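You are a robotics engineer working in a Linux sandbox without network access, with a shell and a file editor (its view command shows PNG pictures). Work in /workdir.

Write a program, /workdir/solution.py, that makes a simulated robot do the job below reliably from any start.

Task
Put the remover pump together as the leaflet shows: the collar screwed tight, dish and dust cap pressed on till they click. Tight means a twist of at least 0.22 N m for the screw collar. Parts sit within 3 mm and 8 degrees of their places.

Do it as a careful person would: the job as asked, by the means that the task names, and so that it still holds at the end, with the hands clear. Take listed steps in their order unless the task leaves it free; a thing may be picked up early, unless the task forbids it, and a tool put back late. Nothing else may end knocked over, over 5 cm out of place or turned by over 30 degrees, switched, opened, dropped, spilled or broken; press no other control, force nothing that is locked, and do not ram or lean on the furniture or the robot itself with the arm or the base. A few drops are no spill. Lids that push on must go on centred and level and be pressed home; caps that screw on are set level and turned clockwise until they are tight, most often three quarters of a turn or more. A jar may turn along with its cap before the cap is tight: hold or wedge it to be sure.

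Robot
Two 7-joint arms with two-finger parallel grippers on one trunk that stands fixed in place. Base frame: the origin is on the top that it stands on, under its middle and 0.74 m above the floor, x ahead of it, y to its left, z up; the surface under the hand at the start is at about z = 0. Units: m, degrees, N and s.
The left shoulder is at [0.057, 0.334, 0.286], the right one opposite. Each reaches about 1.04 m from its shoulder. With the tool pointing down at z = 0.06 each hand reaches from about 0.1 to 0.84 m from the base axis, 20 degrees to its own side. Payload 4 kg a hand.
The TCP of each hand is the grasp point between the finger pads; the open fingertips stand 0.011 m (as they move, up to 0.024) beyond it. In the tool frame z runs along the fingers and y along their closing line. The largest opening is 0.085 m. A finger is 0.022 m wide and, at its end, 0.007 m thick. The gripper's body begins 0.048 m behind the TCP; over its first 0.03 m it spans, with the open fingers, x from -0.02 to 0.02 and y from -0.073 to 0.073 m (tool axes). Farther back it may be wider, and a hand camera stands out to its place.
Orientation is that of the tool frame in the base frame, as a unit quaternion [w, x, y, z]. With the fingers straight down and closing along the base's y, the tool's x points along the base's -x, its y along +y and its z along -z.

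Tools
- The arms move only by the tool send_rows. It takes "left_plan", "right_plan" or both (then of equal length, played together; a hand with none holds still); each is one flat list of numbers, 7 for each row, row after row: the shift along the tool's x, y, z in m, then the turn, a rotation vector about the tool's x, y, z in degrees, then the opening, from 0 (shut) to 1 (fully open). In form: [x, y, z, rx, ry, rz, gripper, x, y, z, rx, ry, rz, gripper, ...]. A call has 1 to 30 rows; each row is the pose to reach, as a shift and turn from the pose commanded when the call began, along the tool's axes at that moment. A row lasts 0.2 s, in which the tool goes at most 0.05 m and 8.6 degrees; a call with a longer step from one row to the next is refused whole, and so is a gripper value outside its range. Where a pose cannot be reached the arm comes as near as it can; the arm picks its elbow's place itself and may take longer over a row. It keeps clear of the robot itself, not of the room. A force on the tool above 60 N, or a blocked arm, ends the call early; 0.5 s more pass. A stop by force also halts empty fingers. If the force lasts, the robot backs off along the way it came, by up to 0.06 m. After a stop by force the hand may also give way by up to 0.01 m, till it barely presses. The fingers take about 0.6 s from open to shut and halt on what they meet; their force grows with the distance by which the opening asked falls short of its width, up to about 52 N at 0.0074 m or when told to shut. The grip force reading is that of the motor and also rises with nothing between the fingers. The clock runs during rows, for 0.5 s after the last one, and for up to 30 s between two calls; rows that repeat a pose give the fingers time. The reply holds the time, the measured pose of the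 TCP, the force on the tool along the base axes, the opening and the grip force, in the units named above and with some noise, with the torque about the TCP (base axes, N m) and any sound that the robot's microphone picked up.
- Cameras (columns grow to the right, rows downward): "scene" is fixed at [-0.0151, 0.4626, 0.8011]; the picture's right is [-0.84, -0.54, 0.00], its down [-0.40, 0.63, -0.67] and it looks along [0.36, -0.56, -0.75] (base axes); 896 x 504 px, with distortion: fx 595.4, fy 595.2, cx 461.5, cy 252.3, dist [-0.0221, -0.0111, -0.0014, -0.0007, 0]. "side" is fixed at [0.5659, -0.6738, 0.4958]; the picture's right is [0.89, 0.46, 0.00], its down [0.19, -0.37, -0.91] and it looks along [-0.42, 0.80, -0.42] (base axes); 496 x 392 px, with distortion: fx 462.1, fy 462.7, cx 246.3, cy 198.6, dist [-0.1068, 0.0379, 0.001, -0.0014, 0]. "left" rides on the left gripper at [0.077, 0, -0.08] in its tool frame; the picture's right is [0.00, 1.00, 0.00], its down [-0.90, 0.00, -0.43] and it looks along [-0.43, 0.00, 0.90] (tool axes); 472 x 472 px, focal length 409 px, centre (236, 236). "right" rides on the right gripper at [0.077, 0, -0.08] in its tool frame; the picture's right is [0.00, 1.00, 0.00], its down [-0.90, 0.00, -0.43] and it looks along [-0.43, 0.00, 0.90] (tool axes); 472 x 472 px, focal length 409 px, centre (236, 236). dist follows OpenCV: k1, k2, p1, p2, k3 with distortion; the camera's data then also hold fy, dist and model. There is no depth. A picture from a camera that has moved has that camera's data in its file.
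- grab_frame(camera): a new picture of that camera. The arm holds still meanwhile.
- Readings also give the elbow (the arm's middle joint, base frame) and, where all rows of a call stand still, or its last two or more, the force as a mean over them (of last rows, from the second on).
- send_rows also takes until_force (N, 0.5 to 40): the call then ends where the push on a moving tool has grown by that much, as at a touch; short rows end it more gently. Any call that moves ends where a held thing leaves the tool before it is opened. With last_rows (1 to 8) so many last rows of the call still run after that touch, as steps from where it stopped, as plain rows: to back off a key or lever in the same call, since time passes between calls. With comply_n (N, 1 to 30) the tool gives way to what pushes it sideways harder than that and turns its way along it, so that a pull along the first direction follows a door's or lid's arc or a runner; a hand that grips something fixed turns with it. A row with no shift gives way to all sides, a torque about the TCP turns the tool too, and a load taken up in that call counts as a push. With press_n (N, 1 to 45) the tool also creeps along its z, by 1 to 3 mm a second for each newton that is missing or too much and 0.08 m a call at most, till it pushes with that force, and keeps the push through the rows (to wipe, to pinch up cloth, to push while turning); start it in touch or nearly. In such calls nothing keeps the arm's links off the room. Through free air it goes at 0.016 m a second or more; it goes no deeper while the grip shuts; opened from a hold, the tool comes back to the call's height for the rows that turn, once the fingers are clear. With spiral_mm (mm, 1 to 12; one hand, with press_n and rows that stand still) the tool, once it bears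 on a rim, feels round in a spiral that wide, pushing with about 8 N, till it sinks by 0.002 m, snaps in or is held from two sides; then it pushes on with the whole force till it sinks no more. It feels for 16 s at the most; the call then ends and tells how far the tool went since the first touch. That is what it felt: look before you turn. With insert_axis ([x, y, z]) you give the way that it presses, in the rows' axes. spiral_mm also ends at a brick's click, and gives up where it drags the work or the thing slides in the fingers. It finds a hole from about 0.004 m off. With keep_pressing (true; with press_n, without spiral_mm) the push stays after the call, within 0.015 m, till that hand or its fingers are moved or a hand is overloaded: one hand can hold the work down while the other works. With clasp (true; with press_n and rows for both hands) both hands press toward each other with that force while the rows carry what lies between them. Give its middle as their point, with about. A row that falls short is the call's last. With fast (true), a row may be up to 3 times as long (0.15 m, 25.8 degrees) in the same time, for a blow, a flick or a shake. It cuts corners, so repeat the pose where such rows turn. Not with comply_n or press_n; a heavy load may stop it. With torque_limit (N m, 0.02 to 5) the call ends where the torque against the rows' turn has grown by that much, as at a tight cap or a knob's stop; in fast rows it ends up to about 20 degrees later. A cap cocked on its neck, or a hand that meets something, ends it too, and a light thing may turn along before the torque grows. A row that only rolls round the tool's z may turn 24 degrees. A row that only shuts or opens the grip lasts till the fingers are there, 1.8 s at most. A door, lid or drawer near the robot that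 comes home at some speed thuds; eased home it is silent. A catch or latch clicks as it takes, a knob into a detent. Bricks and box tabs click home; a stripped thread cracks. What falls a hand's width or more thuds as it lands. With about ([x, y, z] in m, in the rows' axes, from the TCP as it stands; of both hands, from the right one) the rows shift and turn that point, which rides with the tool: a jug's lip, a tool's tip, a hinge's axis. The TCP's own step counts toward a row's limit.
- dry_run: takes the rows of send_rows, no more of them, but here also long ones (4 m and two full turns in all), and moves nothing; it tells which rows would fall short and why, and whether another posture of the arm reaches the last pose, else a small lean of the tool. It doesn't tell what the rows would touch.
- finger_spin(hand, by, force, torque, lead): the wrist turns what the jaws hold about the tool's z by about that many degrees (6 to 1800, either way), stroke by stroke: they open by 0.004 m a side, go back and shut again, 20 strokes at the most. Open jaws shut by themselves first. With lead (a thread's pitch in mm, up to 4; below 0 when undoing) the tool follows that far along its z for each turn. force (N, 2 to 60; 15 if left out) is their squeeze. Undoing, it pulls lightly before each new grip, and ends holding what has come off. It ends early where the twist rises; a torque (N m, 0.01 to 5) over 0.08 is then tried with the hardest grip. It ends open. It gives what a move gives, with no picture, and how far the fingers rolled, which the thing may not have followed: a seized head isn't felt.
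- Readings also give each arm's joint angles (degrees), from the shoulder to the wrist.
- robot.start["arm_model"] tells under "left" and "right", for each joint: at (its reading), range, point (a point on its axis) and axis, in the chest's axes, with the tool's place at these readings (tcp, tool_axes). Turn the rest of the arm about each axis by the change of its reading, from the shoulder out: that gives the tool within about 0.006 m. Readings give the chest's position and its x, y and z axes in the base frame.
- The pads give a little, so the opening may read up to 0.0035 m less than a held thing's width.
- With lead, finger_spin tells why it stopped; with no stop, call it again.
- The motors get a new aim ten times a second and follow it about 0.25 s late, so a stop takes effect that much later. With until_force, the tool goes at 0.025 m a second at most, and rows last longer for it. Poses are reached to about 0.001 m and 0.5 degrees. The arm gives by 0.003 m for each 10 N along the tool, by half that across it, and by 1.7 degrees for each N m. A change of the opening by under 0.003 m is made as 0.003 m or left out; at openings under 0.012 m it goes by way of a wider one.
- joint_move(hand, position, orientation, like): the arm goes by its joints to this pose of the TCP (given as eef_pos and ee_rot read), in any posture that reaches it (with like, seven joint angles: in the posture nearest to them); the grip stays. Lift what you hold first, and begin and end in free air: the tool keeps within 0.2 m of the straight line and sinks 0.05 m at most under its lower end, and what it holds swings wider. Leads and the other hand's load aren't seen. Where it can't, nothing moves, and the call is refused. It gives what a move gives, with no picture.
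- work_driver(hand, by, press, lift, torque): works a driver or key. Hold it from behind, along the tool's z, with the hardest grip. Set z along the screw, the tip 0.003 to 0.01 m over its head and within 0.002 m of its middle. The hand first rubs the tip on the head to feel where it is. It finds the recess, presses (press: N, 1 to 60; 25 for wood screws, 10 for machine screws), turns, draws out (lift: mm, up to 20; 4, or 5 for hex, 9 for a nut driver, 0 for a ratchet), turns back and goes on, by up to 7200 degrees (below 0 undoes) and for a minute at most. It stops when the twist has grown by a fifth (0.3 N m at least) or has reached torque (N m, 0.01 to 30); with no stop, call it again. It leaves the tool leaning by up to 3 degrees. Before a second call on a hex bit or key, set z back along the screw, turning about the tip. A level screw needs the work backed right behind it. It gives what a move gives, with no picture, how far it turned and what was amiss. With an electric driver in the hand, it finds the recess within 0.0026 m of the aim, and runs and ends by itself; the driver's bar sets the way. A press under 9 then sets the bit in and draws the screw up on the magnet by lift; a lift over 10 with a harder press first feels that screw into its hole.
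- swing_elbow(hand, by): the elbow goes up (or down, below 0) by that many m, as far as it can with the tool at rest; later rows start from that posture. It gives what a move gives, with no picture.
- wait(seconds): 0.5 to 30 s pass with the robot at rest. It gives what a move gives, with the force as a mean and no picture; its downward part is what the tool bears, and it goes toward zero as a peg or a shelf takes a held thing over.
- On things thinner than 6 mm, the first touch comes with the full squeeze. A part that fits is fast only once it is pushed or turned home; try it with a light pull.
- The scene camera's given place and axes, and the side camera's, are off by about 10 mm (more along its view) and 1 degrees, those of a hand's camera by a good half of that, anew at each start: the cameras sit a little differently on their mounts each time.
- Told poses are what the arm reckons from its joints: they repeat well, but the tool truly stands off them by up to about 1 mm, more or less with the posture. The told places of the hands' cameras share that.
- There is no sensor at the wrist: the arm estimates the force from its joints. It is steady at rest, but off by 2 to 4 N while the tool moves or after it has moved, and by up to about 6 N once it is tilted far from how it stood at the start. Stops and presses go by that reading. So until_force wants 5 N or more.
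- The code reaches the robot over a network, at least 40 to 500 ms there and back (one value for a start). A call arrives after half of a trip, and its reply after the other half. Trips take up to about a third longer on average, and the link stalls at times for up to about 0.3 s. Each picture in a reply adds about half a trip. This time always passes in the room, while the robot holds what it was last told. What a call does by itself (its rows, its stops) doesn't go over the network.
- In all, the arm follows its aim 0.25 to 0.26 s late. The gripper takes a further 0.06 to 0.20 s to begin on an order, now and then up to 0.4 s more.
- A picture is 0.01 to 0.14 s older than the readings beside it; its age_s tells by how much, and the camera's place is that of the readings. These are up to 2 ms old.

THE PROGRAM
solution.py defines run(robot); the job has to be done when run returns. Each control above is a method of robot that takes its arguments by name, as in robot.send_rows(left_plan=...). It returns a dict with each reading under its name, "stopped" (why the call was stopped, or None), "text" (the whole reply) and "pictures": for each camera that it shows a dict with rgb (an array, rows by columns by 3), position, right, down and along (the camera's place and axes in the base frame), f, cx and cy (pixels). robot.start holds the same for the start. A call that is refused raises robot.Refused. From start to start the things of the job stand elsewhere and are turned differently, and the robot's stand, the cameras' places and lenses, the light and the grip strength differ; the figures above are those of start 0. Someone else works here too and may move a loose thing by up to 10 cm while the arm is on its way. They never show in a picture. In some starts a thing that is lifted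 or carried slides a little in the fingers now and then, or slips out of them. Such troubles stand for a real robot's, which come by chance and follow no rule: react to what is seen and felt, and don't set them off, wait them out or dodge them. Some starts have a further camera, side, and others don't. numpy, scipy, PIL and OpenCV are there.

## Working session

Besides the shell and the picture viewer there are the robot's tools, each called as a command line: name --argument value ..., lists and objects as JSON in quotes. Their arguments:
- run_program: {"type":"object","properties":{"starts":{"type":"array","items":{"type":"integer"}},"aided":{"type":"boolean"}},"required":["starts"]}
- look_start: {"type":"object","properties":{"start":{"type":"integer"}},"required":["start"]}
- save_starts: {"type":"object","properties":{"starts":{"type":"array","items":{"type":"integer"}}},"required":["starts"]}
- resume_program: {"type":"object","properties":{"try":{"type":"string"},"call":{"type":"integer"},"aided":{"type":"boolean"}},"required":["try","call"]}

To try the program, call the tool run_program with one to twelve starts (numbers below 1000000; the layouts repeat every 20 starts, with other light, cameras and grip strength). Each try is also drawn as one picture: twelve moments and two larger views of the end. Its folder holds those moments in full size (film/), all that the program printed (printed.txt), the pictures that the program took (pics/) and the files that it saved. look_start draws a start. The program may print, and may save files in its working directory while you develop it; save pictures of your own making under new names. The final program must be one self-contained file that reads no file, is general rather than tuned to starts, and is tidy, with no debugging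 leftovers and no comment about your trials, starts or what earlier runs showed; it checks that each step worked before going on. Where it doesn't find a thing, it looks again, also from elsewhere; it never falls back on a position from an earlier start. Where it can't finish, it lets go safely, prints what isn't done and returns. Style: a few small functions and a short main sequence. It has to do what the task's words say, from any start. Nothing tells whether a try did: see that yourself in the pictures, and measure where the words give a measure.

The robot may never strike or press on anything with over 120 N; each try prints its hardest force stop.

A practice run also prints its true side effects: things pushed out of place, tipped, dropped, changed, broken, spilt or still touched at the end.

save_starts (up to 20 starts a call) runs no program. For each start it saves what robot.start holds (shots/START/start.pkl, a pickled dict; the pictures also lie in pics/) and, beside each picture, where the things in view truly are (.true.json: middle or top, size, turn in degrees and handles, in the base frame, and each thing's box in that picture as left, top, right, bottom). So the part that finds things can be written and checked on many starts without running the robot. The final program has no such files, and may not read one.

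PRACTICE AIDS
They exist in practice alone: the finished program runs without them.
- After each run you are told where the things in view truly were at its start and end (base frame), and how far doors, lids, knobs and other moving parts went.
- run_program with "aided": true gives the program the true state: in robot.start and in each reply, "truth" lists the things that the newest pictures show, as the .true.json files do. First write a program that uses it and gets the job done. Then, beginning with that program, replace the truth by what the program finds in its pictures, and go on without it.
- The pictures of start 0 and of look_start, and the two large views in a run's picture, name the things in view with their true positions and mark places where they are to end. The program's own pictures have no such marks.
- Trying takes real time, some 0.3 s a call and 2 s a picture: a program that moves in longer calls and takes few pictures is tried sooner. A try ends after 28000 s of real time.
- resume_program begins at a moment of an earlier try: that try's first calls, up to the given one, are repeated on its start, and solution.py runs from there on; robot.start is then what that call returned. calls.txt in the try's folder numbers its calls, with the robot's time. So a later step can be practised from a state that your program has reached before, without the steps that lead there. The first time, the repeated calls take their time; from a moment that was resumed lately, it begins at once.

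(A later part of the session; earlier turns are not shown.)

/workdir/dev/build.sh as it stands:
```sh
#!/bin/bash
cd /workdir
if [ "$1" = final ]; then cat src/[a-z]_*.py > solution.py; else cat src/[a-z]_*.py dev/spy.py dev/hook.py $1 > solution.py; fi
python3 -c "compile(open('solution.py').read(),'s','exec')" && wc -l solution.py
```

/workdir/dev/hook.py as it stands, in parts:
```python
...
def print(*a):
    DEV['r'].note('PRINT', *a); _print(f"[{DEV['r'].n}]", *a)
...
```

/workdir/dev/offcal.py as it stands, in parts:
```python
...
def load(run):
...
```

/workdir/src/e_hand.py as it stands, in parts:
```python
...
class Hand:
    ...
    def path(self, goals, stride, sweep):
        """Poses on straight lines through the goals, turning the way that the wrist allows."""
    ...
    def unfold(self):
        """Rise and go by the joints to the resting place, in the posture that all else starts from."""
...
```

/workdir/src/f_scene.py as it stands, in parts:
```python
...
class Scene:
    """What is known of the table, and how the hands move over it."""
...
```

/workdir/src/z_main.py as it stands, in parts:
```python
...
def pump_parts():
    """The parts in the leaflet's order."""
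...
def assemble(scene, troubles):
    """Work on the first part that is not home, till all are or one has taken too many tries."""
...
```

run_program --starts '[370,371,372,373,374,375,376,377,378,379]'

```text
start 370: the program ran to its end; ended at 485 s after 279 calls; force stops 0; side effects: none; picture: runs/061_start370/film.png
truly, at the start (base frame, m): neck seal middle [0.211, 0.048, 0.02], turned -91.0 degrees; pump barrel middle [0.34, 0.114, 0.019], turned 94.0 degrees; coil spring middle [0.382, -0.179, 0.014], turned 11.0 degrees; pump plunger middle [0.213, 0.128, 0.026], turned -91.0 degrees; screw collar middle [0.289, -0.139, 0.025], turned -91.0 degrees; pump dish middle [0.329, -0.277, 0.015], turned -64.0 degrees; dust cap middle [0.379, -0.121, 0.02], turned -80.0 degrees; remover pump leaflet middle [0.52, -0.047, 0.133], turned -91.0 degrees; ribbon reel middle [0.54, -0.367, 0.015], turned -1.0 degrees; ribbon reel middle [0.498, -0.497, 0.015], turned -1.0 degrees; pump bottle middle [0.29, -0.044, 0.051], turned -91.0 degrees; small work board middle [0.25, -0.043, 0.037], turned -91.0 degrees
truly, at the end (base frame, m): neck seal middle [0.294, -0.044, 0.09], turned -100.0 degrees; pump barrel middle [0.293, -0.044, 0.06], turned -176.0 degrees; pump plunger middle [0.294, -0.044, 0.11], turned -103.0 degrees; screw collar middle [0.294, -0.045, 0.092], turned -108.0 degrees; pump dish middle [0.294, -0.044, 0.125], turned -76.0 degrees; dust cap middle [0.294, -0.045, 0.117], turned -77.0 degrees; purple shorts middle [0.243, 0.506, 0.038], its own corners (two of the hem, then the upper outer ends) [[0.231, 0.461, 0.005], [0.362, 0.468, 0.005], [0.362, 0.572, 0.01], [0.214, 0.6, 0.006]], the middle of its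 top edge [0.318, 0.525, 0.005], 18% lying open; washing tub middle [0.263, 0.512, 0.043], turned -1.0 degrees; hand towel middle [0.222, -0.937, 0.15], its own corners [[0.092, -1.152, 0.142], [0.101, -1.151, 0.148], [0.105, -1.154, 0.154], [0.098, -1.136, 0.16]], 26% lying open; ribbon reel middle [0.498, -0.497, 0.015], turned -1.0 degrees
The pump is assembled.

start 371: the program ran to its end; ended at 1544 s after 817 calls; force stops 0; side effects: none; picture: runs/061_start371/film.png
truly, at the start (base frame, m): neck seal middle [0.233, 0.181, 0.02], turned -88.0 degrees; pump barrel middle [0.398, 0.291, 0.011], turned -15.0 degrees; coil spring middle [0.297, 0.16, 0.024], turned -119.0 degrees; pump plunger middle [0.344, 0.32, 0.026], turned -100.0 degrees; screw collar middle [0.382, -0.023, 0.021], turned 134.0 degrees; pump dish middle [0.234, 0.027, 0.018], turned 82.0 degrees; dust cap middle [0.292, -0.112, 0.03], turned -119.0 degrees; ribbon reel middle [0.582, -0.218, 0.015], turned 2.0 degrees; remover pump leaflet middle [0.546, 0.101, 0.133], turned -88.0 degrees; pump bottle middle [0.316, 0.094, 0.051], turned -88.0 degrees; ribbon reel middle [0.546, -0.349, 0.015], turned 2.0 degrees; small work board middle [0.276, 0.092, 0.037], turned -88.0 degrees; wrapping paper pack middle [0.552, 0.532, 0.016], turned -85.0 degrees
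truly, at the end (base frame, m): neck seal middle [0.208, 0.181, 0.012], turned -94.0 degrees; pump barrel middle [0.398, 0.291, 0.011], turned -15.0 degrees; coil spring middle [0.297, 0.16, 0.024], turned -119.0 degrees; pump plunger middle [0.344, 0.32, 0.026], turned -100.0 degrees; screw collar middle [0.383, -0.023, 0.021], turned 134.0 degrees; pump dish middle [0.235, 0.027, 0.018], turned 82.0 degrees; dust cap middle [0.292, -0.112, 0.03], turned -119.0 degrees; hand towel middle [0.291, -0.802, 0.15], its own corners [[0.172, -1.023, 0.142], [0.18, -1.022, 0.148], [0.185, -1.024, 0.154], [0.177, -1.006, 0.16]], 26% lying open; purple shorts middle [0.242, 0.64, 0.038], its own corners (two of the hem, then the upper outer ends) [[0.233, 0.594, 0.005], [0.364, 0.608, 0.005], [0.358, 0.712, 0.01], [0.209, 0.733, 0.006]], the middle of its top edge [0.317, 0.663, 0.005], 18% lying open; washing tub middle [0.263, 0.647, 0.043], turned 2.0 degrees; wrapping paper pack middle [0.552, 0.532, 0.016], turned -85.0 degrees
Trouble with the seal: the fingers missed it
Trouble with the seal: the fingers missed it
Trouble with the seal: it lay awkwardly, and was moved clear
Trouble with the seal: the fingers missed it
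Trouble with the seal: the fingers missed it
Trouble with the seal: it lay awkwardly, and was moved clear
Trouble with the seal: the fingers missed it
Trouble with the seal: the fingers missed it
Trouble with the seal: it lay awkwardly, and was moved clear
Trouble with the seal: it slipped out of the fingers
Trouble with the seal: the fingers missed it
Trouble with the seal: the fingers missed it
Trouble with the seal: it lay awkwardly, and was moved clear
Trouble with the seal: the fingers missed it
Trouble with the seal: it slipped out of the fingers
Trouble with the seal: it slipped out of the fingers
Trouble with the seal: the fingers missed it
Trouble with the seal: it lay awkwardly, and was moved clear
Trouble with the seal: it slipped out of the fingers
Trouble with the seal: the fingers missed it
Trouble with the seal: the fingers missed it
Trouble with the seal: it lay awkwardly, and was moved clear
Trouble with the seal: it slipped out of the fingers
Trouble with the seal: the fingers missed it
Not done: seal, barrel, spring, plunger, collar, dish, cap

start 372: the program ran to its end; ended at 552 s after 300 calls; force stops 0; side effects: none; picture: runs/061_start372/film.png
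truly, at the start (base frame, m): neck seal middle [0.246, 0.009, 0.02], turned -96.0 degrees; pump barrel middle [0.377, -0.006, 0.016], turned 106.0 degrees; coil spring middle [0.291, 0.054, 0.024], turned 152.0 degrees; pump plunger middle [0.261, 0.16, 0.016], turned -170.0 degrees; screw collar middle [0.325, -0.166, 0.025], turned 83.0 degrees; pump dish middle [0.242, -0.06, 0.018], turned -167.0 degrees; dust cap middle [0.385, -0.21, 0.02], turned -15.0 degrees; remover pump leaflet middle [0.545, -0.123, 0.133], turned -96.0 degrees; pump bottle middle [0.316, -0.089, 0.051], turned -96.0 degrees; ribbon reel middle [0.533, -0.436, 0.015], turned -6.0 degrees; small work board middle [0.276, -0.085, 0.037], turned -96.0 degrees; ribbon reel middle [0.478, -0.561, 0.015], turned -6.0 degrees; wrapping paper pack middle [0.612, 0.31, 0.016], turned -93.0 degrees
truly, at the end (base frame, m): neck seal middle [0.324, -0.097, 0.09], turned -108.0 degrees; pump barrel middle [0.324, -0.097, 0.06], turned 118.0 degrees; coil spring middle [0.323, -0.098, 0.08], turned 158.0 degrees; pump plunger middle [0.324, -0.098, 0.11], turned 178.0 degrees; screw collar middle [0.324, -0.098, 0.092], turned 63.0 degrees; pump dish middle [0.324, -0.098, 0.125], turned -167.0 degrees; dust cap middle [0.324, -0.098, 0.117], turned -15.0 degrees; purple shorts middle [0.322, 0.462, 0.038], its own corners (two of the hem, then the upper outer ends) [[0.306, 0.418, 0.005], [0.437, 0.413, 0.005], [0.447, 0.516, 0.01], [0.303, 0.558, 0.006]], the middle of its top edge [0.4, 0.474, 0.005], 18% lying open; washing tub middle [0.343, 0.466, 0.043], turned -6.0 degrees; ribbon reel middle [0.478, -0.561, 0.015], turned -6.0 degrees; hand towel middle [0.16, -0.972, 0.15], its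 own corners [[0.01, -1.173, 0.142], [0.019, -1.173, 0.148], [0.023, -1.176, 0.154], [0.018, -1.157, 0.16]], 26% lying open; ribbon reel middle [0.533, -0.436, 0.015], turned -6.0 degrees
The pump is assembled.

start 373: the program ran to its end; ended at 572 s after 315 calls; force stops 0; side effects: none; picture: runs/061_start373/film.png
truly, at the start (base frame, m): neck seal middle [0.183, 0.057, 0.02], turned -96.0 degrees; pump barrel middle [0.289, 0.026, 0.019], turned -59.0 degrees; coil spring middle [0.202, -0.026, 0.024], turned 18.0 degrees; pump plunger middle [0.21, 0.221, 0.016], turned -134.0 degrees; screw collar middle [0.299, -0.132, 0.024], turned 151.0 degrees; pump dish middle [0.225, -0.3, 0.008], turned -2.0 degrees; dust cap middle [0.207, -0.164, 0.03], turned -162.0 degrees; remover pump leaflet middle [0.462, -0.06, 0.133], turned -101.0 degrees; ribbon reel middle [0.475, -0.385, 0.015], turned -6.0 degrees; pump bottle middle [0.254, -0.04, 0.051], turned -96.0 degrees; ribbon reel middle [0.423, -0.51, 0.015], turned -6.0 degrees; small work board middle [0.214, -0.036, 0.037], turned -96.0 degrees
truly, at the end (base frame, m): neck seal middle [0.258, -0.035, 0.09], turned -101.0 degrees; pump barrel middle [0.258, -0.035, 0.06], turned 11.0 degrees; coil spring middle [0.257, -0.035, 0.08], turned 25.0 degrees; pump plunger middle [0.258, -0.035, 0.11], turned -161.0 degrees; screw collar middle [0.257, -0.035, 0.092], turned 139.0 degrees; pump dish middle [0.258, -0.035, 0.125], turned -5.0 degrees; dust cap middle [0.257, -0.035, 0.117], turned -161.0 degrees; purple shorts middle [0.254, 0.511, 0.038], its own corners (two of the hem, then the upper outer ends) [[0.239, 0.467, 0.005], [0.37, 0.463, 0.005], [0.378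, 0.567, 0.01], [0.234, 0.607, 0.006]], the middle of its top edge [0.331, 0.524, 0.005], 18% lying open; washing tub middle [0.275, 0.515, 0.043], turned -6.0 degrees; ribbon reel middle [0.423, -0.51, 0.015], turned -6.0 degrees; hand towel middle [0.109, -0.925, 0.15], its own corners [[-0.038, -1.128, 0.142], [-0.03, -1.128, 0.148], [-0.025, -1.131, 0.154], [-0.031, -1.112, 0.16]], 26% lying open; ribbon reel middle [0.475, -0.385, 0.015], turned -6.0 degrees
Trouble with the barrel: it lay awkwardly, and was moved clear
The pump is assembled.

start 374: the program ran to its end; ended at 702 s after 346 calls; force stops 0; side effects: none; picture: runs/061_start374/film.png
truly, at the start (base frame, m): neck seal middle [0.241, 0.093, 0.02], turned -91.0 degrees; pump barrel middle [0.406, 0.161, 0.011], turned 12.0 degrees; coil spring middle [0.369, 0.205, 0.024], turned 166.0 degrees; pump plunger middle [0.278, 0.269, 0.016], turned 33.0 degrees; screw collar middle [0.397, -0.003, 0.015], turned 102.0 degrees; pump dish middle [0.302, -0.224, 0.018], turned 166.0 degrees; dust cap middle [0.347, -0.159, 0.03], turned -170.0 degrees; remover pump leaflet middle [0.549, -0.004, 0.133], turned -91.0 degrees; ribbon reel middle [0.567, -0.325, 0.015], turned -1.0 degrees; pump bottle middle [0.319, 0.001, 0.051], turned -91.0 degrees; ribbon reel middle [0.524, -0.454, 0.015], turned -1.0 degrees; small work board middle [0.279, 0.002, 0.037], turned -91.0 degrees; wrapping paper pack middle [0.579, 0.425, 0.016], turned -88.0 degrees
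truly, at the end (base frame, m): neck seal middle [0.325, 0.011, 0.09], turned -97.0 degrees; pump barrel middle [0.325, 0.011, 0.06], turned -134.0 degrees; coil spring middle [0.324, 0.011, 0.08], turned 144.0 degrees; pump plunger middle [0.325, 0.01, 0.11], turned 24.0 degrees; screw collar middle [0.326, 0.011, 0.092], turned 86.0 degrees; pump dish middle [0.325, 0.01, 0.125], turned 167.0 degrees; dust cap middle [0.326, 0.011, 0.117], turned -167.0 degrees; purple shorts middle [0.276, 0.551, 0.038], its own corners (two of the hem, then the upper outer ends) [[0.264, 0.506, 0.005], [0.395, 0.512, 0.005], [0.396, 0.616, 0.01], [0.248, 0.645, 0.006]], the middle of its top edge [0.352, 0.569, 0.005], 18% lying open; washing tub middle [0.297, 0.557, 0.043], turned -1.0 degrees; hand towel middle [0.243, -0.892, 0.15], its own corners [[0.112, -1.106, 0.142], [0.121, -1.105, 0.148], [0.125, -1.108, 0.154], [0.118, -1.09, 0.16]], 26% lying open; ribbon reel middle [0.524, -0.454, 0.015], turned -1.0 degrees
Trouble with the seal: it slipped out of the fingers
The pump is assembled.

start 375: the program ran to its end; ended at 515 s after 306 calls; force stops 0; side effects: none; picture: runs/061_start375/film.png
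truly, at the start (base frame, m): neck seal middle [0.284, 0.163, 0.02], turned -92.0 degrees; pump barrel middle [0.418, 0.241, 0.015], turned 123.0 degrees; coil spring middle [0.326, -0.027, 0.024], turned 59.0 degrees; pump plunger middle [0.346, 0.297, 0.026], turned -108.0 degrees; screw collar middle [0.434, 0.034, 0.015], turned 35.0 degrees; pump dish middle [0.351, -0.191, 0.008], turned 111.0 degrees; dust cap middle [0.289, -0.13, 0.03], turned 4.0 degrees; ribbon reel middle [0.605, -0.257, 0.015], turned -2.0 degrees; pump bottle middle [0.361, 0.071, 0.051], turned -92.0 degrees; remover pump leaflet middle [0.59, 0.064, 0.133], turned -92.0 degrees; ribbon reel middle [0.561, -0.386, 0.015], turned -2.0 degrees; small work board middle [0.321, 0.072, 0.037], turned -92.0 degrees
truly, at the end (base frame, m): neck seal middle [0.367, 0.07, 0.09], turned -98.0 degrees; pump barrel middle [0.366, 0.07, 0.06], turned -5.0 degrees; coil spring middle [0.367, 0.069, 0.08], turned 57.0 degrees; pump plunger middle [0.367, 0.069, 0.11], turned -118.0 degrees; screw collar middle [0.366, 0.069, 0.092], turned 20.0 degrees; pump dish middle [0.367, 0.069, 0.125], turned 110.0 degrees; dust cap middle [0.366, 0.069, 0.117], turned 6.0 degrees; hand towel middle [0.277, -0.821, 0.15], its own corners [[0.144, -1.034, 0.142], [0.153, -1.033, 0.148], [0.157, -1.036, 0.154], [0.151, -1.018, 0.16]], 26% lying open; purple shorts middle [0.322, 0.621, 0.038], its own corners (two of the hem, then the upper outer ends) [[0.31, 0.576, 0.005], [0.441, 0.581, 0.005], [0.443, 0.685, 0.01], [0.295, 0.716, 0.006]], the middle of its top edge [0.399, 0.639, 0.005], 18% lying open; washing tub middle [0.343, 0.627, 0.043], turned -2.0 degrees
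The pump is assembled.

start 376: the program ran to its end; ended at 511 s after 280 calls; force stops 0; side effects: none; picture: runs/061_start376/film.png
truly, at the start (base frame, m): neck seal middle [0.251, 0.131, 0.02], turned -88.0 degrees; pump barrel middle [0.387, -0.142, 0.019], turned -31.0 degrees; coil spring middle [0.283, 0.008, 0.024], turned 13.0 degrees; pump plunger middle [0.279, 0.307, 0.016], turned -84.0 degrees; screw collar middle [0.396, -0.022, 0.022], turned 111.0 degrees; pump dish middle [0.256, -0.049, 0.018], turned -88.0 degrees; dust cap middle [0.297, -0.177, 0.03], turned 95.0 degrees; remover pump leaflet middle [0.554, 0.106, 0.133], turned -86.0 degrees; pump bottle middle [0.334, 0.044, 0.051], turned -88.0 degrees; ribbon reel middle [0.602, -0.265, 0.015], turned 2.0 degrees; small work board middle [0.294, 0.043, 0.037], turned -88.0 degrees; ribbon reel middle [0.567, -0.397, 0.015], turned 2.0 degrees
truly, at the end (base frame, m): neck seal middle [0.337, 0.054, 0.09], turned -97.0 degrees; pump barrel middle [0.336, 0.054, 0.06], turned -148.0 degrees; coil spring middle [0.336, 0.054, 0.08], turned 3.0 degrees; pump plunger middle [0.336, 0.054, 0.11], turned -119.0 degrees; screw collar middle [0.336, 0.053, 0.092], turned 95.0 degrees; pump dish middle [0.336, 0.054, 0.125], turned -78.0 degrees; dust cap middle [0.336, 0.053, 0.117], turned 104.0 degrees; hand towel middle [0.315, -0.852, 0.15], its own corners [[0.198, -1.073, 0.142], [0.206, -1.072, 0.148], [0.211, -1.075, 0.154], [0.203, -1.057, 0.16]], 26% lying open; purple shorts middle [0.257, 0.59, 0.038], its own corners (two of the hem, then the upper outer ends) [[0.248, 0.544, 0.005], [0.378, 0.559, 0.005], [0.372, 0.663, 0.01], [0.223, 0.682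, 0.006]], the middle of its top edge [0.331, 0.614, 0.005], 18% lying open; washing tub middle [0.277, 0.597, 0.043], turned 2.0 degrees; wrapping paper pack middle [0.567, 0.484, 0.016], turned -85.0 degrees
The pump is assembled.

start 377: the program ran to its end; ended at 589 s after 337 calls; force stops 0; side effects: none; picture: runs/061_start377/film.png
truly, at the start (base frame, m): neck seal middle [0.188, 0.067, 0.02], turned -95.0 degrees; pump barrel middle [0.341, 0.001, 0.011], turned 148.0 degrees; coil spring middle [0.335, 0.094, 0.007], turned -99.0 degrees; pump plunger middle [0.275, 0.237, 0.006], turned 37.0 degrees; screw collar middle [0.288, -0.115, 0.025], turned -30.0 degrees; pump dish middle [0.165, -0.296, 0.008], turned 81.0 degrees; dust cap middle [0.262, -0.199, 0.03], turned 37.0 degrees; remover pump leaflet middle [0.49, -0.048, 0.133], turned -95.0 degrees; pump bottle middle [0.261, -0.03, 0.051], turned -95.0 degrees; ribbon reel middle [0.489, -0.369, 0.015], turned -5.0 degrees; small work board middle [0.221, -0.026, 0.037], turned -95.0 degrees
truly, at the end (base frame, m): neck seal middle [0.269, -0.034, 0.09], turned -105.0 degrees; pump barrel middle [0.269, -0.034, 0.06], turned 92.0 degrees; coil spring middle [0.268, -0.034, 0.08], turned 42.0 degrees; pump plunger middle [0.269, -0.034, 0.11], turned -93.0 degrees; screw collar middle [0.269, -0.034, 0.092], turned -49.0 degrees; dust cap middle [0.269, -0.034, 0.117], turned 37.0 degrees; purple shorts middle [0.249, 0.522, 0.038], its own corners (two of the hem, then the upper outer ends) [[0.235, 0.477, 0.005], [0.366, 0.476, 0.005], [0.372, 0.58, 0.01], [0.227, 0.617, 0.006]], the middle of its top edge [0.326, 0.536, 0.005], 18% lying open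; washing tub middle [0.27, 0.527, 0.043], turned -5.0 degrees; ribbon reel middle [0.439, -0.495, 0.015], turned -5.0 degrees; hand towel middle [0.134, -0.917, 0.15], its own corners [[-0.009, -1.123, 0.142], [0.0, -1.122, 0.148], [0.004, -1.126, 0.154], [-0.002, -1.107, 0.16]], 26% lying open
The pump is assembled.

start 378: the program ran to its end; ended at 512 s after 296 calls; force stops 0; side effects: none; picture: runs/061_start378/film.png
truly, at the start (base frame, m): neck seal middle [0.32, 0.154, 0.02], turned -96.0 degrees; pump barrel middle [0.477, -0.026, 0.011], turned -4.0 degrees; coil spring middle [0.384, -0.092, 0.024], turned 68.0 degrees; pump plunger middle [0.457, 0.276, 0.026], turned -93.0 degrees; screw collar middle [0.387, -0.025, 0.025], turned 41.0 degrees; pump dish middle [0.3, -0.025, 0.018], turned -96.0 degrees; dust cap middle [0.317, -0.142, 0.03], turned -50.0 degrees; pump bottle middle [0.39, 0.057, 0.051], turned -96.0 degrees; remover pump leaflet middle [0.619, 0.033, 0.133], turned -96.0 degrees; small work board middle [0.351, 0.061, 0.037], turned -96.0 degrees; ribbon reel middle [0.612, -0.288, 0.015], turned -6.0 degrees; ribbon reel middle [0.559, -0.413, 0.015], turned -6.0 degrees
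truly, at the end (base frame, m): neck seal middle [0.4, 0.055, 0.09], turned -105.0 degrees; pump barrel middle [0.399, 0.055, 0.06], turned -163.0 degrees; coil spring middle [0.399, 0.056, 0.08], turned 49.0 degrees; screw collar middle [0.399, 0.055, 0.092], turned 25.0 degrees; pump dish middle [0.4, 0.055, 0.125], turned -97.0 degrees; dust cap middle [0.399, 0.055, 0.117], turned -50.0 degrees; hand towel middle [0.245, -0.828, 0.15], its own corners [[0.097, -1.03, 0.142], [0.106, -1.03, 0.148], [0.11, -1.034, 0.154], [0.105, -1.015, 0.16]], 26% lying open; purple shorts middle [0.391, 0.608, 0.038], its own corners (two of the hem, then the upper outer ends) [[0.376, 0.564, 0.005], [0.507, 0.56, 0.005], [0.515, 0.664, 0.01], [0.371, 0.704, 0.006]], the middle of its top edge [0.468, 0.621, 0.005], 18% lying open; washing tub middle [0.412, 0.612, 0.043], turned -6.0 degrees
The pump is assembled.

start 379: the program ran to its end; ended at 535 s after 283 calls; force stops 0; side effects: none; picture: runs/061_start379/film.png
truly, at the start (base frame, m): neck seal middle [0.228, 0.158, 0.02], turned -85.0 degrees; pump barrel middle [0.342, 0.27, 0.02], turned 66.0 degrees; coil spring middle [0.399, 0.036, 0.014], turned 47.0 degrees; pump plunger middle [0.229, 0.203, 0.026], turned 44.0 degrees; screw collar middle [0.315, -0.138, 0.025], turned 106.0 degrees; pump dish middle [0.25, 0.065, 0.018], turned 176.0 degrees; dust cap middle [0.403, -0.063, 0.02], turned -41.0 degrees; remover pump leaflet middle [0.544, 0.098, 0.133], turned -85.0 degrees; pump bottle middle [0.316, 0.076, 0.051], turned -85.0 degrees; small work board middle [0.276, 0.072, 0.037], turned -85.0 degrees; ribbon reel middle [0.6, -0.218, 0.015], turned 5.0 degrees
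truly, at the end (base frame, m): neck seal middle [0.32, 0.077, 0.09], turned -93.0 degrees; pump barrel middle [0.319, 0.076, 0.06], turned -51.0 degrees; coil spring middle [0.319, 0.076, 0.08], turned 33.0 degrees; pump plunger middle [0.32, 0.076, 0.11], turned 39.0 degrees; screw collar middle [0.32, 0.076, 0.092], turned 91.0 degrees; pump dish middle [0.32, 0.076, 0.125], turned 176.0 degrees; dust cap middle [0.32, 0.076, 0.117], turned -41.0 degrees; hand towel middle [0.345, -0.82, 0.15], its own corners [[0.24, -1.047, 0.142], [0.248, -1.045, 0.148], [0.253, -1.048, 0.154], [0.244, -1.03, 0.16]], 26% lying open; purple shorts middle [0.209, 0.617, 0.038], its own corners (two of the hem, then the upper outer ends) [[0.202, 0.571, 0.005], [0.332, 0.592, 0.005], [0.32, 0.696, 0.01], [0.17, 0.708, 0.006]], the middle of its top edge [0.282, 0.645, 0.005], 18% lying open; washing tub middle [0.229, 0.625, 0.043], turned 5.0 degrees; wrapping paper pack middle [0.524, 0.528, 0.016], turned -82.0 degrees
The pump is assembled.
```

```bash
cd /workdir && cmp solution.py keep/solution_061.py && ls runs/061_start371 && ls runs/061_start371/pics | head -40 && sed -n 25,60p runs/061_start371/calls.txt | cut -c1-260; cat dev/offcal.py; cat dev/pp.py
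```

```text
calls.txt
film
film.png
pics
printed.txt
solution.py
000_left.json
000_left.png
000_right.json
000_right.png
000_scene.json
000_scene.png
000_side.json
000_side.png
010_left.json
010_left.png
013_left.json
013_left.png
015_left.json
015_left.png
018_left.json
018_left.png
022_left.json
022_left.png
026_right.json
026_right.png
028_right.json
028_right.png
031_right.json
031_right.png
033_right.json
033_right.png
037_right.json
037_right.png
041_right.json
041_right.png
044_right.json
044_right.png
068_left.json
068_left.png
070_left.json
070_left.png
073_left.json
073_left.png
078_right.json
078_right.png
25 48.3 s send_rows
26 48.4 s grab_frame
27 53.0 s send_rows
28 54.0 s send_rows
29 54.1 s grab_frame
30 84.1 s dry_run
31 86.1 s send_rows
32 86.2 s grab_frame
33 90.3 s send_rows
34 90.3 s grab_frame
35 93.0 s send_rows
36 94.3 s send_rows
37 96.1 s send_rows
38 97.7 s send_rows
39 99.4 s send_rows
40 100.9 s send_rows
41 102.1 s dry_run
42 106.3 s send_rows
43 107.4 s send_rows
44 108.8 s send_rows
45 110.7 s send_rows
46 111.6 s send_rows
47 113.2 s send_rows
48 114.5 s send_rows
49 116.2 s send_rows
50 116.9 s send_rows
51 121.6 s send_rows
52 124.8 s send_rows
53 124.8 s grab_frame
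54 126.3 s send_rows
55 126.3 s grab_frame
56 128.5 s send_rows
57 128.6 s grab_frame
58 132.9 s send_rows
59 136.1 s send_rows
60 138.0 s send_rows
import json,glob,os,sys,pickle
from PIL import Image
exec(''.join(open(f).read() for f in sorted(glob.glob('/workdir/src/[a-z]_*.py'))))
class FakeRobot:
    start={f'{h}_{k}':v for h in ('left','right') for k,v in dict(eef_pos=[0,0,0],ee_rot=[1,0,0,0]).items()}
def load(run):
    d=f'/workdir/runs/{run}/'; scene=Scene(FakeRobot,pump_parts())
    g=[int(l.split()[0]) for l in open(d+'calls.txt') if 'grab_frame' in l]
    ps=sorted([p for p in glob.glob(d+'pics/*.json') if not os.path.basename(p).startswith('000') and 'true' not in p], key=lambda p:int(os.path.basename(p).split('_')[0]))
    a=np.radians(25.5); CAM=frame([.077,0,-.08],np.array([[0,1,0],[-np.cos(a),0,-np.sin(a)],[-np.sin(a),0,np.cos(a)]]).T)
    files=dict(zip(g,ps))
    def view(n,width=FULL_WIDTH):
        p=files[n]; j=json.load(open(p)); j['rgb']=np.array(Image.open(p[:-4]+'png').convert('RGB')); h=scene.hands['right' in p]
        return View(j,h.mount,frame(j['position'],np.c_[j['right'],j['down'],j['along']])@inverse(CAM),width)
    seen={}
    for h,ns in zip(scene.hands,(g[:5],g[5:10])):
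        seen[h]=[view(n) for n in ns]; scene.calibrate(h,seen[h])
    scene.update(sum(seen.values(),[]))
    for h in scene.hands: fit([(t.shape,t.pose,t.freedom(t.pose)) for t in scene.known()],seen[h],mount=h.mount)
    return scene,view,g
if __name__=='__main__':
    scene,view,g=load(sys.argv[1])
    state={t.name:np.round(t.pose,7).tolist() for t in scene.known()}; state.update({h.name:np.round(h.mount,7).tolist() for h in scene.hands})
    print('\nSTATE =',state)
    print('''
def restore(robot):
    scene = Scene(robot, pump_parts())
    for t in scene.things(): t.pose = np.array(STATE[t.name]) if t.name in STATE else None
    for h in scene.hands: h.mount[:], h.calibrated, h.opening = STATE[h.name], True, min(h.width, FULL_WIDTH)
    return scene
''')
import sys,glob,cv2,numpy as np
d,cols,sc=sys.argv[1],int(sys.argv[2]),float(sys.argv[3]); ims=[]
for f in sorted(glob.glob(d+'/pics/*_[lr]*.png')):
    n=int(f.split('/')[-1][:3].strip('_')) if False else int(f.split('/')[-1].split('_')[0])
    if len(sys.argv)>4 and not any(int(s.split('-')[0])<=n<=int(s.split('-')[-1]) for s in sys.argv[4:]): continue
    im=cv2.resize(cv2.imread(f),None,fx=sc,fy=sc,interpolation=cv2.INTER_AREA); cv2.putText(im,f.split('/')[-1][:6],(3,14),0,.5,(0,0,255)); ims.append((n,im))
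ims=[i for n,i in sorted(ims,key=lambda t:t[0])]
h,w=ims[0].shape[:2]; M=np.zeros((-(-len(ims)//cols)*h,cols*w,3),np.uint8)
for k,i in enumerate(ims): M[k//cols*h:k//cols*h+h,k%cols*w:k%cols*w+w]=i
cv2.imwrite('/workdir/v/a.png',M)
```

View /workdir/runs/061_start371/film.png

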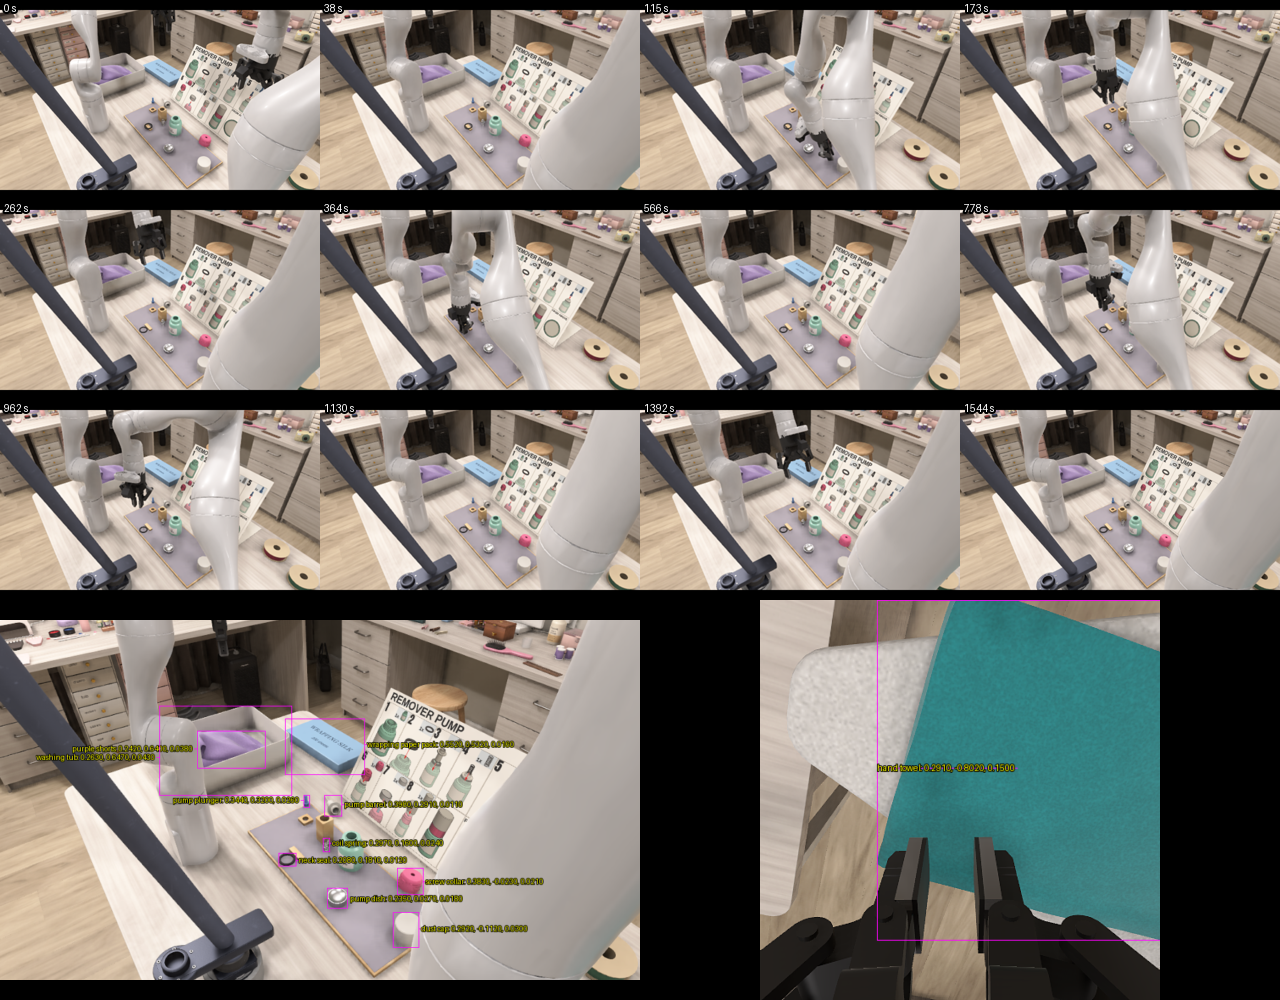

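```bash
cd /workdir && ls runs/061_start371/pics/*.png | wc -l && python3 - <<'E'
import json,glob,os,numpy as np,cv2
ps=sorted([p for p in glob.glob('runs/061_start371/pics/*.json') if not os.path.basename(p).startswith('000')], key=lambda p:int(os.path.basename(p).split('_')[0]))
low=[p for p in ps if json.load(open(p))['position'][2]<.2]
print(len(low))
ims=[]
for p in low[:20]:
    im=cv2.resize(cv2.imread(p[:-4]+'png'),None,fx=.65,fy=.65,interpolation=cv2.INTER_AREA); cv2.putText(im,os.path.basename(p)[:7],(3,14),0,.5,(0,0,255)); ims.append(im)
cols=5;h,w=ims[0].shape[:2]; M=np.zeros((-(-len(ims)//cols)*h,cols*w,3),np.uint8)
for k,i in enumerate(ims): M[k//cols*h:k//cols*h+h,k%cols*w:k%cols*w+w]=i
cv2.imwrite('v/a.png',M)
E
cat > dev/x371.py <<'E'

def _run(robot):
    scene, troubles = Scene(robot, pump_parts()[:]), (Mishap, robot.Refused)
    for hand in scene.hands:
        hand.unfold()
    scene.parts[0].tries = 19
    scene.parts[1].tries = 24
    assemble(scene, troubles)
E
dev/build.sh dev/x371.py
```

```text
188
18
1502 solution.py
```

View /workdir/v/a.png

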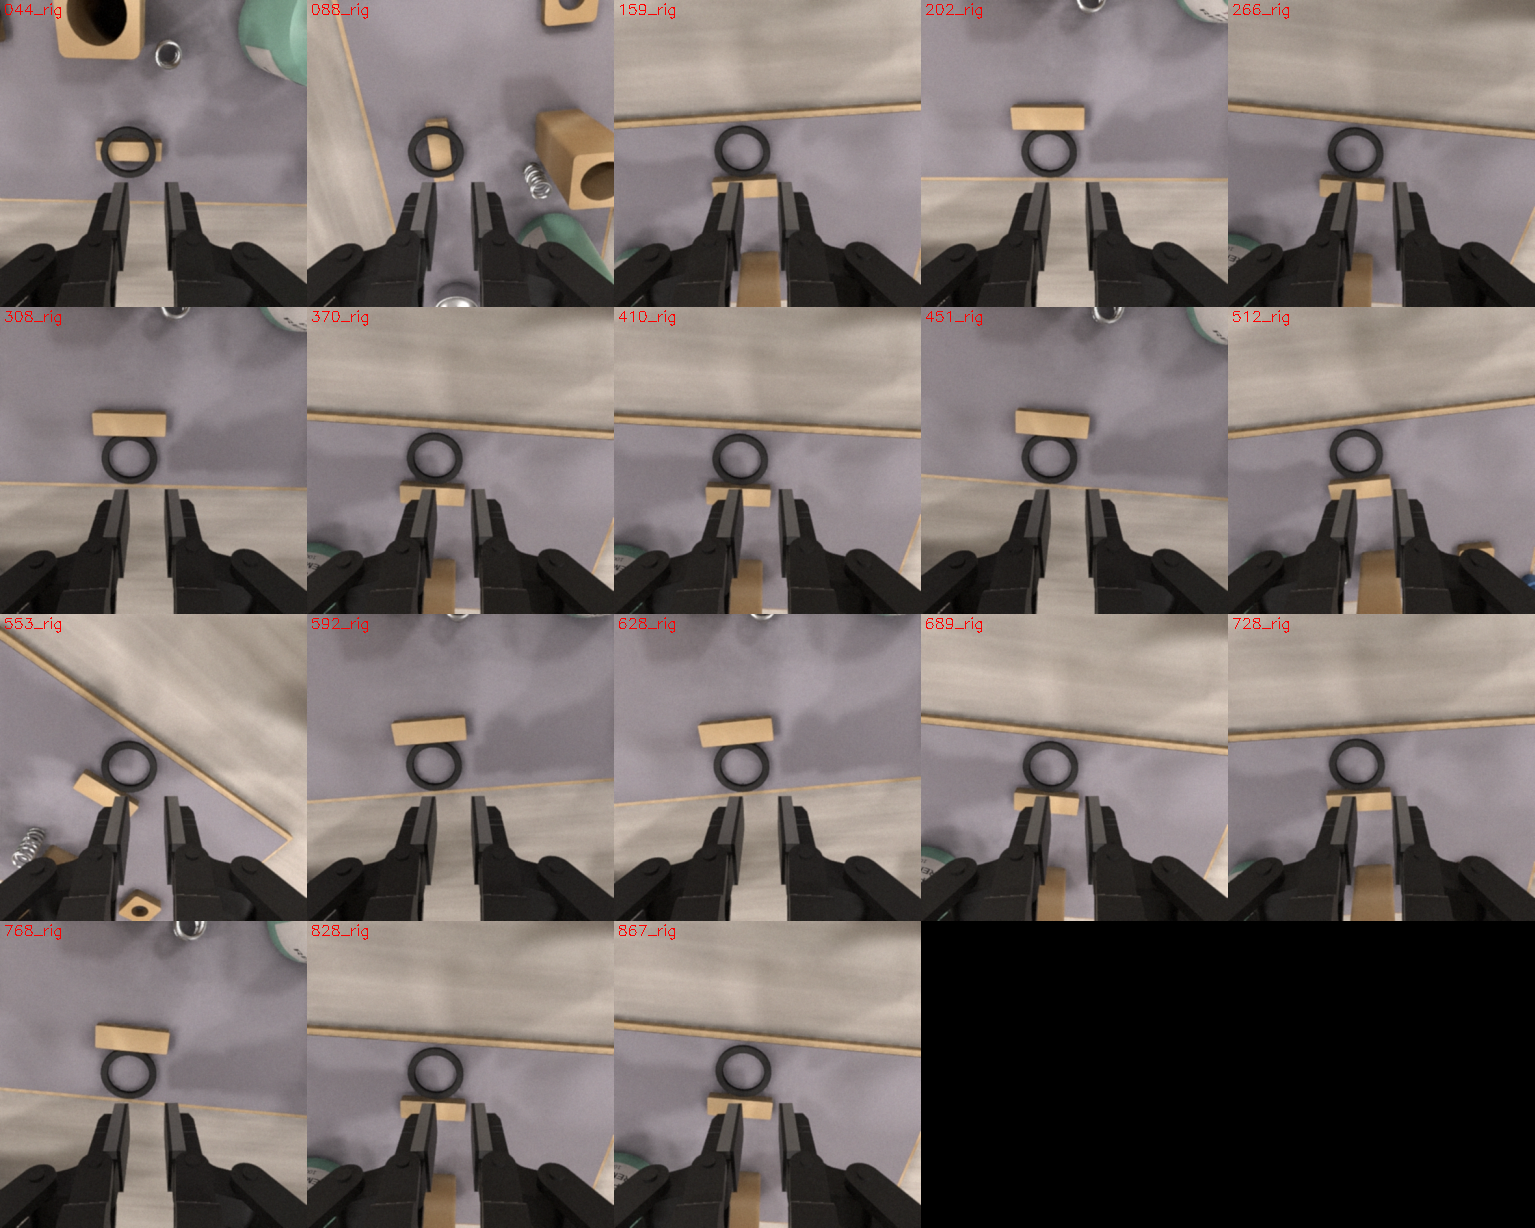

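run_program --starts '[371]'

```text
start 371: the program ran to its end; ended at 130 s after 69 calls; force stops 0; side effects: none; picture: runs/062_start371/film.png
truly, at the start (base frame, m): neck seal middle [0.233, 0.181, 0.02], turned -88.0 degrees; pump barrel middle [0.398, 0.291, 0.011], turned -15.0 degrees; coil spring middle [0.297, 0.16, 0.024], turned -119.0 degrees; pump plunger middle [0.344, 0.32, 0.026], turned -100.0 degrees; screw collar middle [0.382, -0.023, 0.021], turned 134.0 degrees; pump dish middle [0.234, 0.027, 0.018], turned 82.0 degrees; dust cap middle [0.292, -0.112, 0.03], turned -119.0 degrees; ribbon reel middle [0.582, -0.218, 0.015], turned 2.0 degrees; remover pump leaflet middle [0.546, 0.101, 0.133], turned -88.0 degrees; pump bottle middle [0.316, 0.094, 0.051], turned -88.0 degrees; ribbon reel middle [0.546, -0.349, 0.015], turned 2.0 degrees; small work board middle [0.276, 0.092, 0.037], turned -88.0 degrees; wrapping paper pack middle [0.552, 0.532, 0.016], turned -85.0 degrees
truly, at the end (base frame, m): neck seal middle [0.317, 0.095, 0.09], turned -85.0 degrees; pump barrel middle [0.398, 0.291, 0.011], turned -15.0 degrees; coil spring middle [0.297, 0.16, 0.024], turned -119.0 degrees; pump plunger middle [0.344, 0.32, 0.026], turned -100.0 degrees; screw collar middle [0.382, -0.023, 0.021], turned 134.0 degrees; pump dish middle [0.234, 0.027, 0.018], turned 82.0 degrees; dust cap middle [0.292, -0.112, 0.03], turned -119.0 degrees; pump bottle middle [0.317, 0.095, 0.051], turned -88.0 degrees; small work board middle [0.276, 0.092, 0.037], turned -88.0 degrees; remover pump leaflet middle [0.546, 0.101, 0.133], turned -88.0 degrees; purple shorts middle [0.242, 0.64, 0.038], its own corners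 (two of the hem, then the upper outer ends) [[0.233, 0.594, 0.005], [0.364, 0.608, 0.005], [0.358, 0.712, 0.01], [0.209, 0.733, 0.006]], the middle of its top edge [0.317, 0.663, 0.005], 18% lying open; washing tub middle [0.263, 0.647, 0.043], turned 2.0 degrees; wrapping paper pack middle [0.552, 0.532, 0.016], turned -85.0 degrees; ribbon reel middle [0.582, -0.218, 0.015], turned 2.0 degrees
```

```bash
cd /workdir && grep calibrate runs/062_start371/trace.txt; dev/t 062_start371 30 46 200; cat > solution.py <<'E'
def run(robot):
    s=robot.start
    print({k:v for k,v in s.items() if k.startswith('right_') and 'joint' not in k and 'elbow' not in k or k=='stopped'})
E
```

```text
## calibrate left 0.78 0.70 [-4.6 -1.8  6.7] [-0.16 -0.48  0.34] 
## calibrate right 0.66 0.16 [  0.5   9.7 -14.1] [0.92 0.55 0.66] 
## best best_grasp 84 right cost 0.0 strain 0.1 span 0.54 [0.0 0.0 0.0 -165.0 -90.0] gaps [8 26 39 37 8 26 42 44 26 39 33] 0 0.1s
31 r p=[235.8 168.4 172.9] F=[-1.7 2.0 0.5] w=17.9/0.1  
## measure seal [233.5 181.0 18.0] tilt 0.0 moved [1.0 -0.2 -0.0] agr 0.66  
33 r p=[237.6 168.2 87.7] F=[-0.5 1.2 0.9] w=17.9/0.0 {uf: 9} 
## measure seal [232.5 181.0 18.0] tilt 0.0 moved [-1.0 -0.0 0.0] agr 0.65  
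## take seal [232.6 181.0 18.0] tilt 0.0 moved [0.2 0.0 0.0] agr 0.70  
35 r p=[236.8 168.6 42.6] F=[-1.0 1.9 1.6] w=17.9/0.0 {uf: 9} 
36 r p=[236.9 169.0 42.1] F=[-0.7 1.9 2.3] w=17.9/0.1 {uf: 5} [": FORCE
37 r p=[235.9 168.4 42.9] F=[-0.6 1.8 0.9] w=17.9/0.0  
38 r p=[236.0 168.3 42.5] F=[-0.8 2.2 1.0] w=9.6/12.9  
39 r p=[236.1 168.2 55.2] F=[-1.4 0.8 0.2] w=9.6/12.3  
## best line_up 24 right cost 0.0 strain 0.0 span 0.51 [0.0 -0.0 0.0 -165.0 -78.0] gaps [96 99 99 99 80 81 79 85 99 99 99] None 0.0s
## travel line_up gap 8.1
41 r p=[318.4 81.1 123.3] F=[-0.1 2.2 0.4] w=9.6/12.8  
## sight bottle [315.8 93.7 10.3] tilt 0.0 moved [0.6 -1.0 0.0] agr 0.40  
## sight seal [314.8 94.2 98.7] tilt 0.4 moved [-0.2 0.3 -0.1] agr 0.56  k=0 ev=[0.31 0.28 0.26 0.15 0.3  0.2 ]
43 r p=[319.1 80.7 124.4] F=[-0.2 1.8 0.3] w=9.6/12.6  
44 r p=[319.6 81.3 115.1] F=[-0.7 0.7 0.4] w=9.6/12.5 {uf: 5} [": FORCE
45 r p=[319.6 81.3 115.2] F=[-0.2 2.0 -0.5] w=17.9/0.1  
```

resume_program --try "061_start371" --call 35

```text
start 371: the program ran to its end; ended at 93 s after 0 calls; force stops 0; side effects: rp seal is still touched; picture: runs/063_start371/film.png
truly, at the start (base frame, m): neck seal middle [0.233, 0.181, 0.02], turned -88.0 degrees; pump barrel middle [0.398, 0.291, 0.011], turned -15.0 degrees; coil spring middle [0.297, 0.16, 0.024], turned -119.0 degrees; pump plunger middle [0.344, 0.32, 0.026], turned -100.0 degrees; screw collar middle [0.382, -0.023, 0.021], turned 134.0 degrees; pump dish middle [0.234, 0.027, 0.018], turned 82.0 degrees; dust cap middle [0.292, -0.112, 0.03], turned -119.0 degrees; ribbon reel middle [0.582, -0.218, 0.015], turned 2.0 degrees; remover pump leaflet middle [0.546, 0.101, 0.133], turned -88.0 degrees; pump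 bottle middle [0.316, 0.094, 0.051], turned -88.0 degrees; ribbon reel middle [0.546, -0.349, 0.015], turned 2.0 degrees; small work board middle [0.276, 0.092, 0.037], turned -88.0 degrees; wrapping paper pack middle [0.552, 0.532, 0.016], turned -85.0 degrees
truly, at the end (base frame, m): neck seal middle [0.232, 0.181, 0.022], turned -88.0 degrees; pump barrel middle [0.398, 0.291, 0.011], turned -15.0 degrees; coil spring middle [0.297, 0.16, 0.024], turned -119.0 degrees; pump plunger middle [0.344, 0.32, 0.026], turned -100.0 degrees; screw collar middle [0.382, -0.023, 0.021], turned 134.0 degrees; pump dish middle [0.234, 0.027, 0.018], turned 82.0 degrees; dust cap middle [0.292, -0.112, 0.03], turned -119.0 degrees; small work board middle [0.276, 0.092, 0.037], turned -88.0 degrees; pump bottle middle [0.316, 0.094, 0.051], turned -88.0 degrees; purple shorts middle [0.242, 0.64, 0.038], its own corners (two of the hem, then the upper outer ends) [[0.233, 0.594, 0.005], [0.364, 0.608, 0.005], [0.358, 0.712, 0.01], [0.209, 0.733, 0.006]], the middle of its top edge [0.317, 0.663, 0.005], 18% lying open; remover pump leaflet middle [0.546, 0.101, 0.133], turned -88.0 degrees; washing tub middle [0.263, 0.647, 0.043], turned 2.0 degrees; wrapping paper pack middle [0.552, 0.532, 0.016], turned -85.0 degrees
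{'stopped': None, 'right_eef_pos': [0.2276, 0.1678, 0.0437], 'right_ee_rot': [-0.002, 1.0, 0.031, 0.0], 'right_force': [-1.1, 2.0, 1.0], 'right_moment': [-0.35, -0.33, 0.06], 'right_grip_width': 0.0179, 'right_grip_force': 0.0}
```

resume_program --try "061_start371" --call 36

```text
start 371: the program ran to its end; ended at 94 s after 0 calls; force stops 0; side effects: rp seal is still touched; picture: runs/064_start371/film.png
truly, at the start (base frame, m): neck seal middle [0.233, 0.181, 0.02], turned -88.0 degrees; pump barrel middle [0.398, 0.291, 0.011], turned -15.0 degrees; coil spring middle [0.297, 0.16, 0.024], turned -119.0 degrees; pump plunger middle [0.344, 0.32, 0.026], turned -100.0 degrees; screw collar middle [0.382, -0.023, 0.021], turned 134.0 degrees; pump dish middle [0.234, 0.027, 0.018], turned 82.0 degrees; dust cap middle [0.292, -0.112, 0.03], turned -119.0 degrees; ribbon reel middle [0.582, -0.218, 0.015], turned 2.0 degrees; remover pump leaflet middle [0.546, 0.101, 0.133], turned -88.0 degrees; pump bottle middle [0.316, 0.094, 0.051], turned -88.0 degrees; ribbon reel middle [0.546, -0.349, 0.015], turned 2.0 degrees; small work board middle [0.276, 0.092, 0.037], turned -88.0 degrees; wrapping paper pack middle [0.552, 0.532, 0.016], turned -85.0 degrees
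truly, at the end (base frame, m): neck seal middle [0.231, 0.181, 0.023], turned -88.0 degrees; pump barrel middle [0.398, 0.291, 0.011], turned -15.0 degrees; coil spring middle [0.297, 0.16, 0.024], turned -119.0 degrees; pump plunger middle [0.344, 0.32, 0.026], turned -100.0 degrees; screw collar middle [0.382, -0.023, 0.021], turned 134.0 degrees; pump dish middle [0.234, 0.027, 0.017], turned 82.0 degrees; dust cap middle [0.292, -0.112, 0.03], turned -119.0 degrees; small work board middle [0.276, 0.092, 0.037], turned -88.0 degrees; pump bottle middle [0.316, 0.094, 0.05], turned -88.0 degrees; purple shorts middle [0.242, 0.64, 0.038], its own corners (two of the hem, then the upper outer ends) [[0.233, 0.594, 0.005], [0.364, 0.608, 0.005], [0.358, 0.712, 0.01], [0.209, 0.733, 0.006]], the middle of its top edge [0.317, 0.663, 0.005], 18% lying open; remover pump leaflet middle [0.546, 0.101, 0.133], turned -88.0 degrees; washing tub middle [0.263, 0.647, 0.043], turned 2.0 degrees; wrapping paper pack middle [0.552, 0.532, 0.016], turned -85.0 degrees
{'stopped': "stopped in row 3 (right hand): the force on the tool changed by as much as was asked; the commanded pose now lies on the row's line, as far along as the tool got", 'right_eef_pos': [0.2267, 0.1683, 0.0421], 'right_ee_rot': [-0.003, 1.0, 0.031, 0.0], 'right_force': [-0.6, 1.7, 1.5], 'right_moment': [-0.43, -0.14, 0.08], 'right_grip_width': 0.0179, 'right_grip_force': 0.0}
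```

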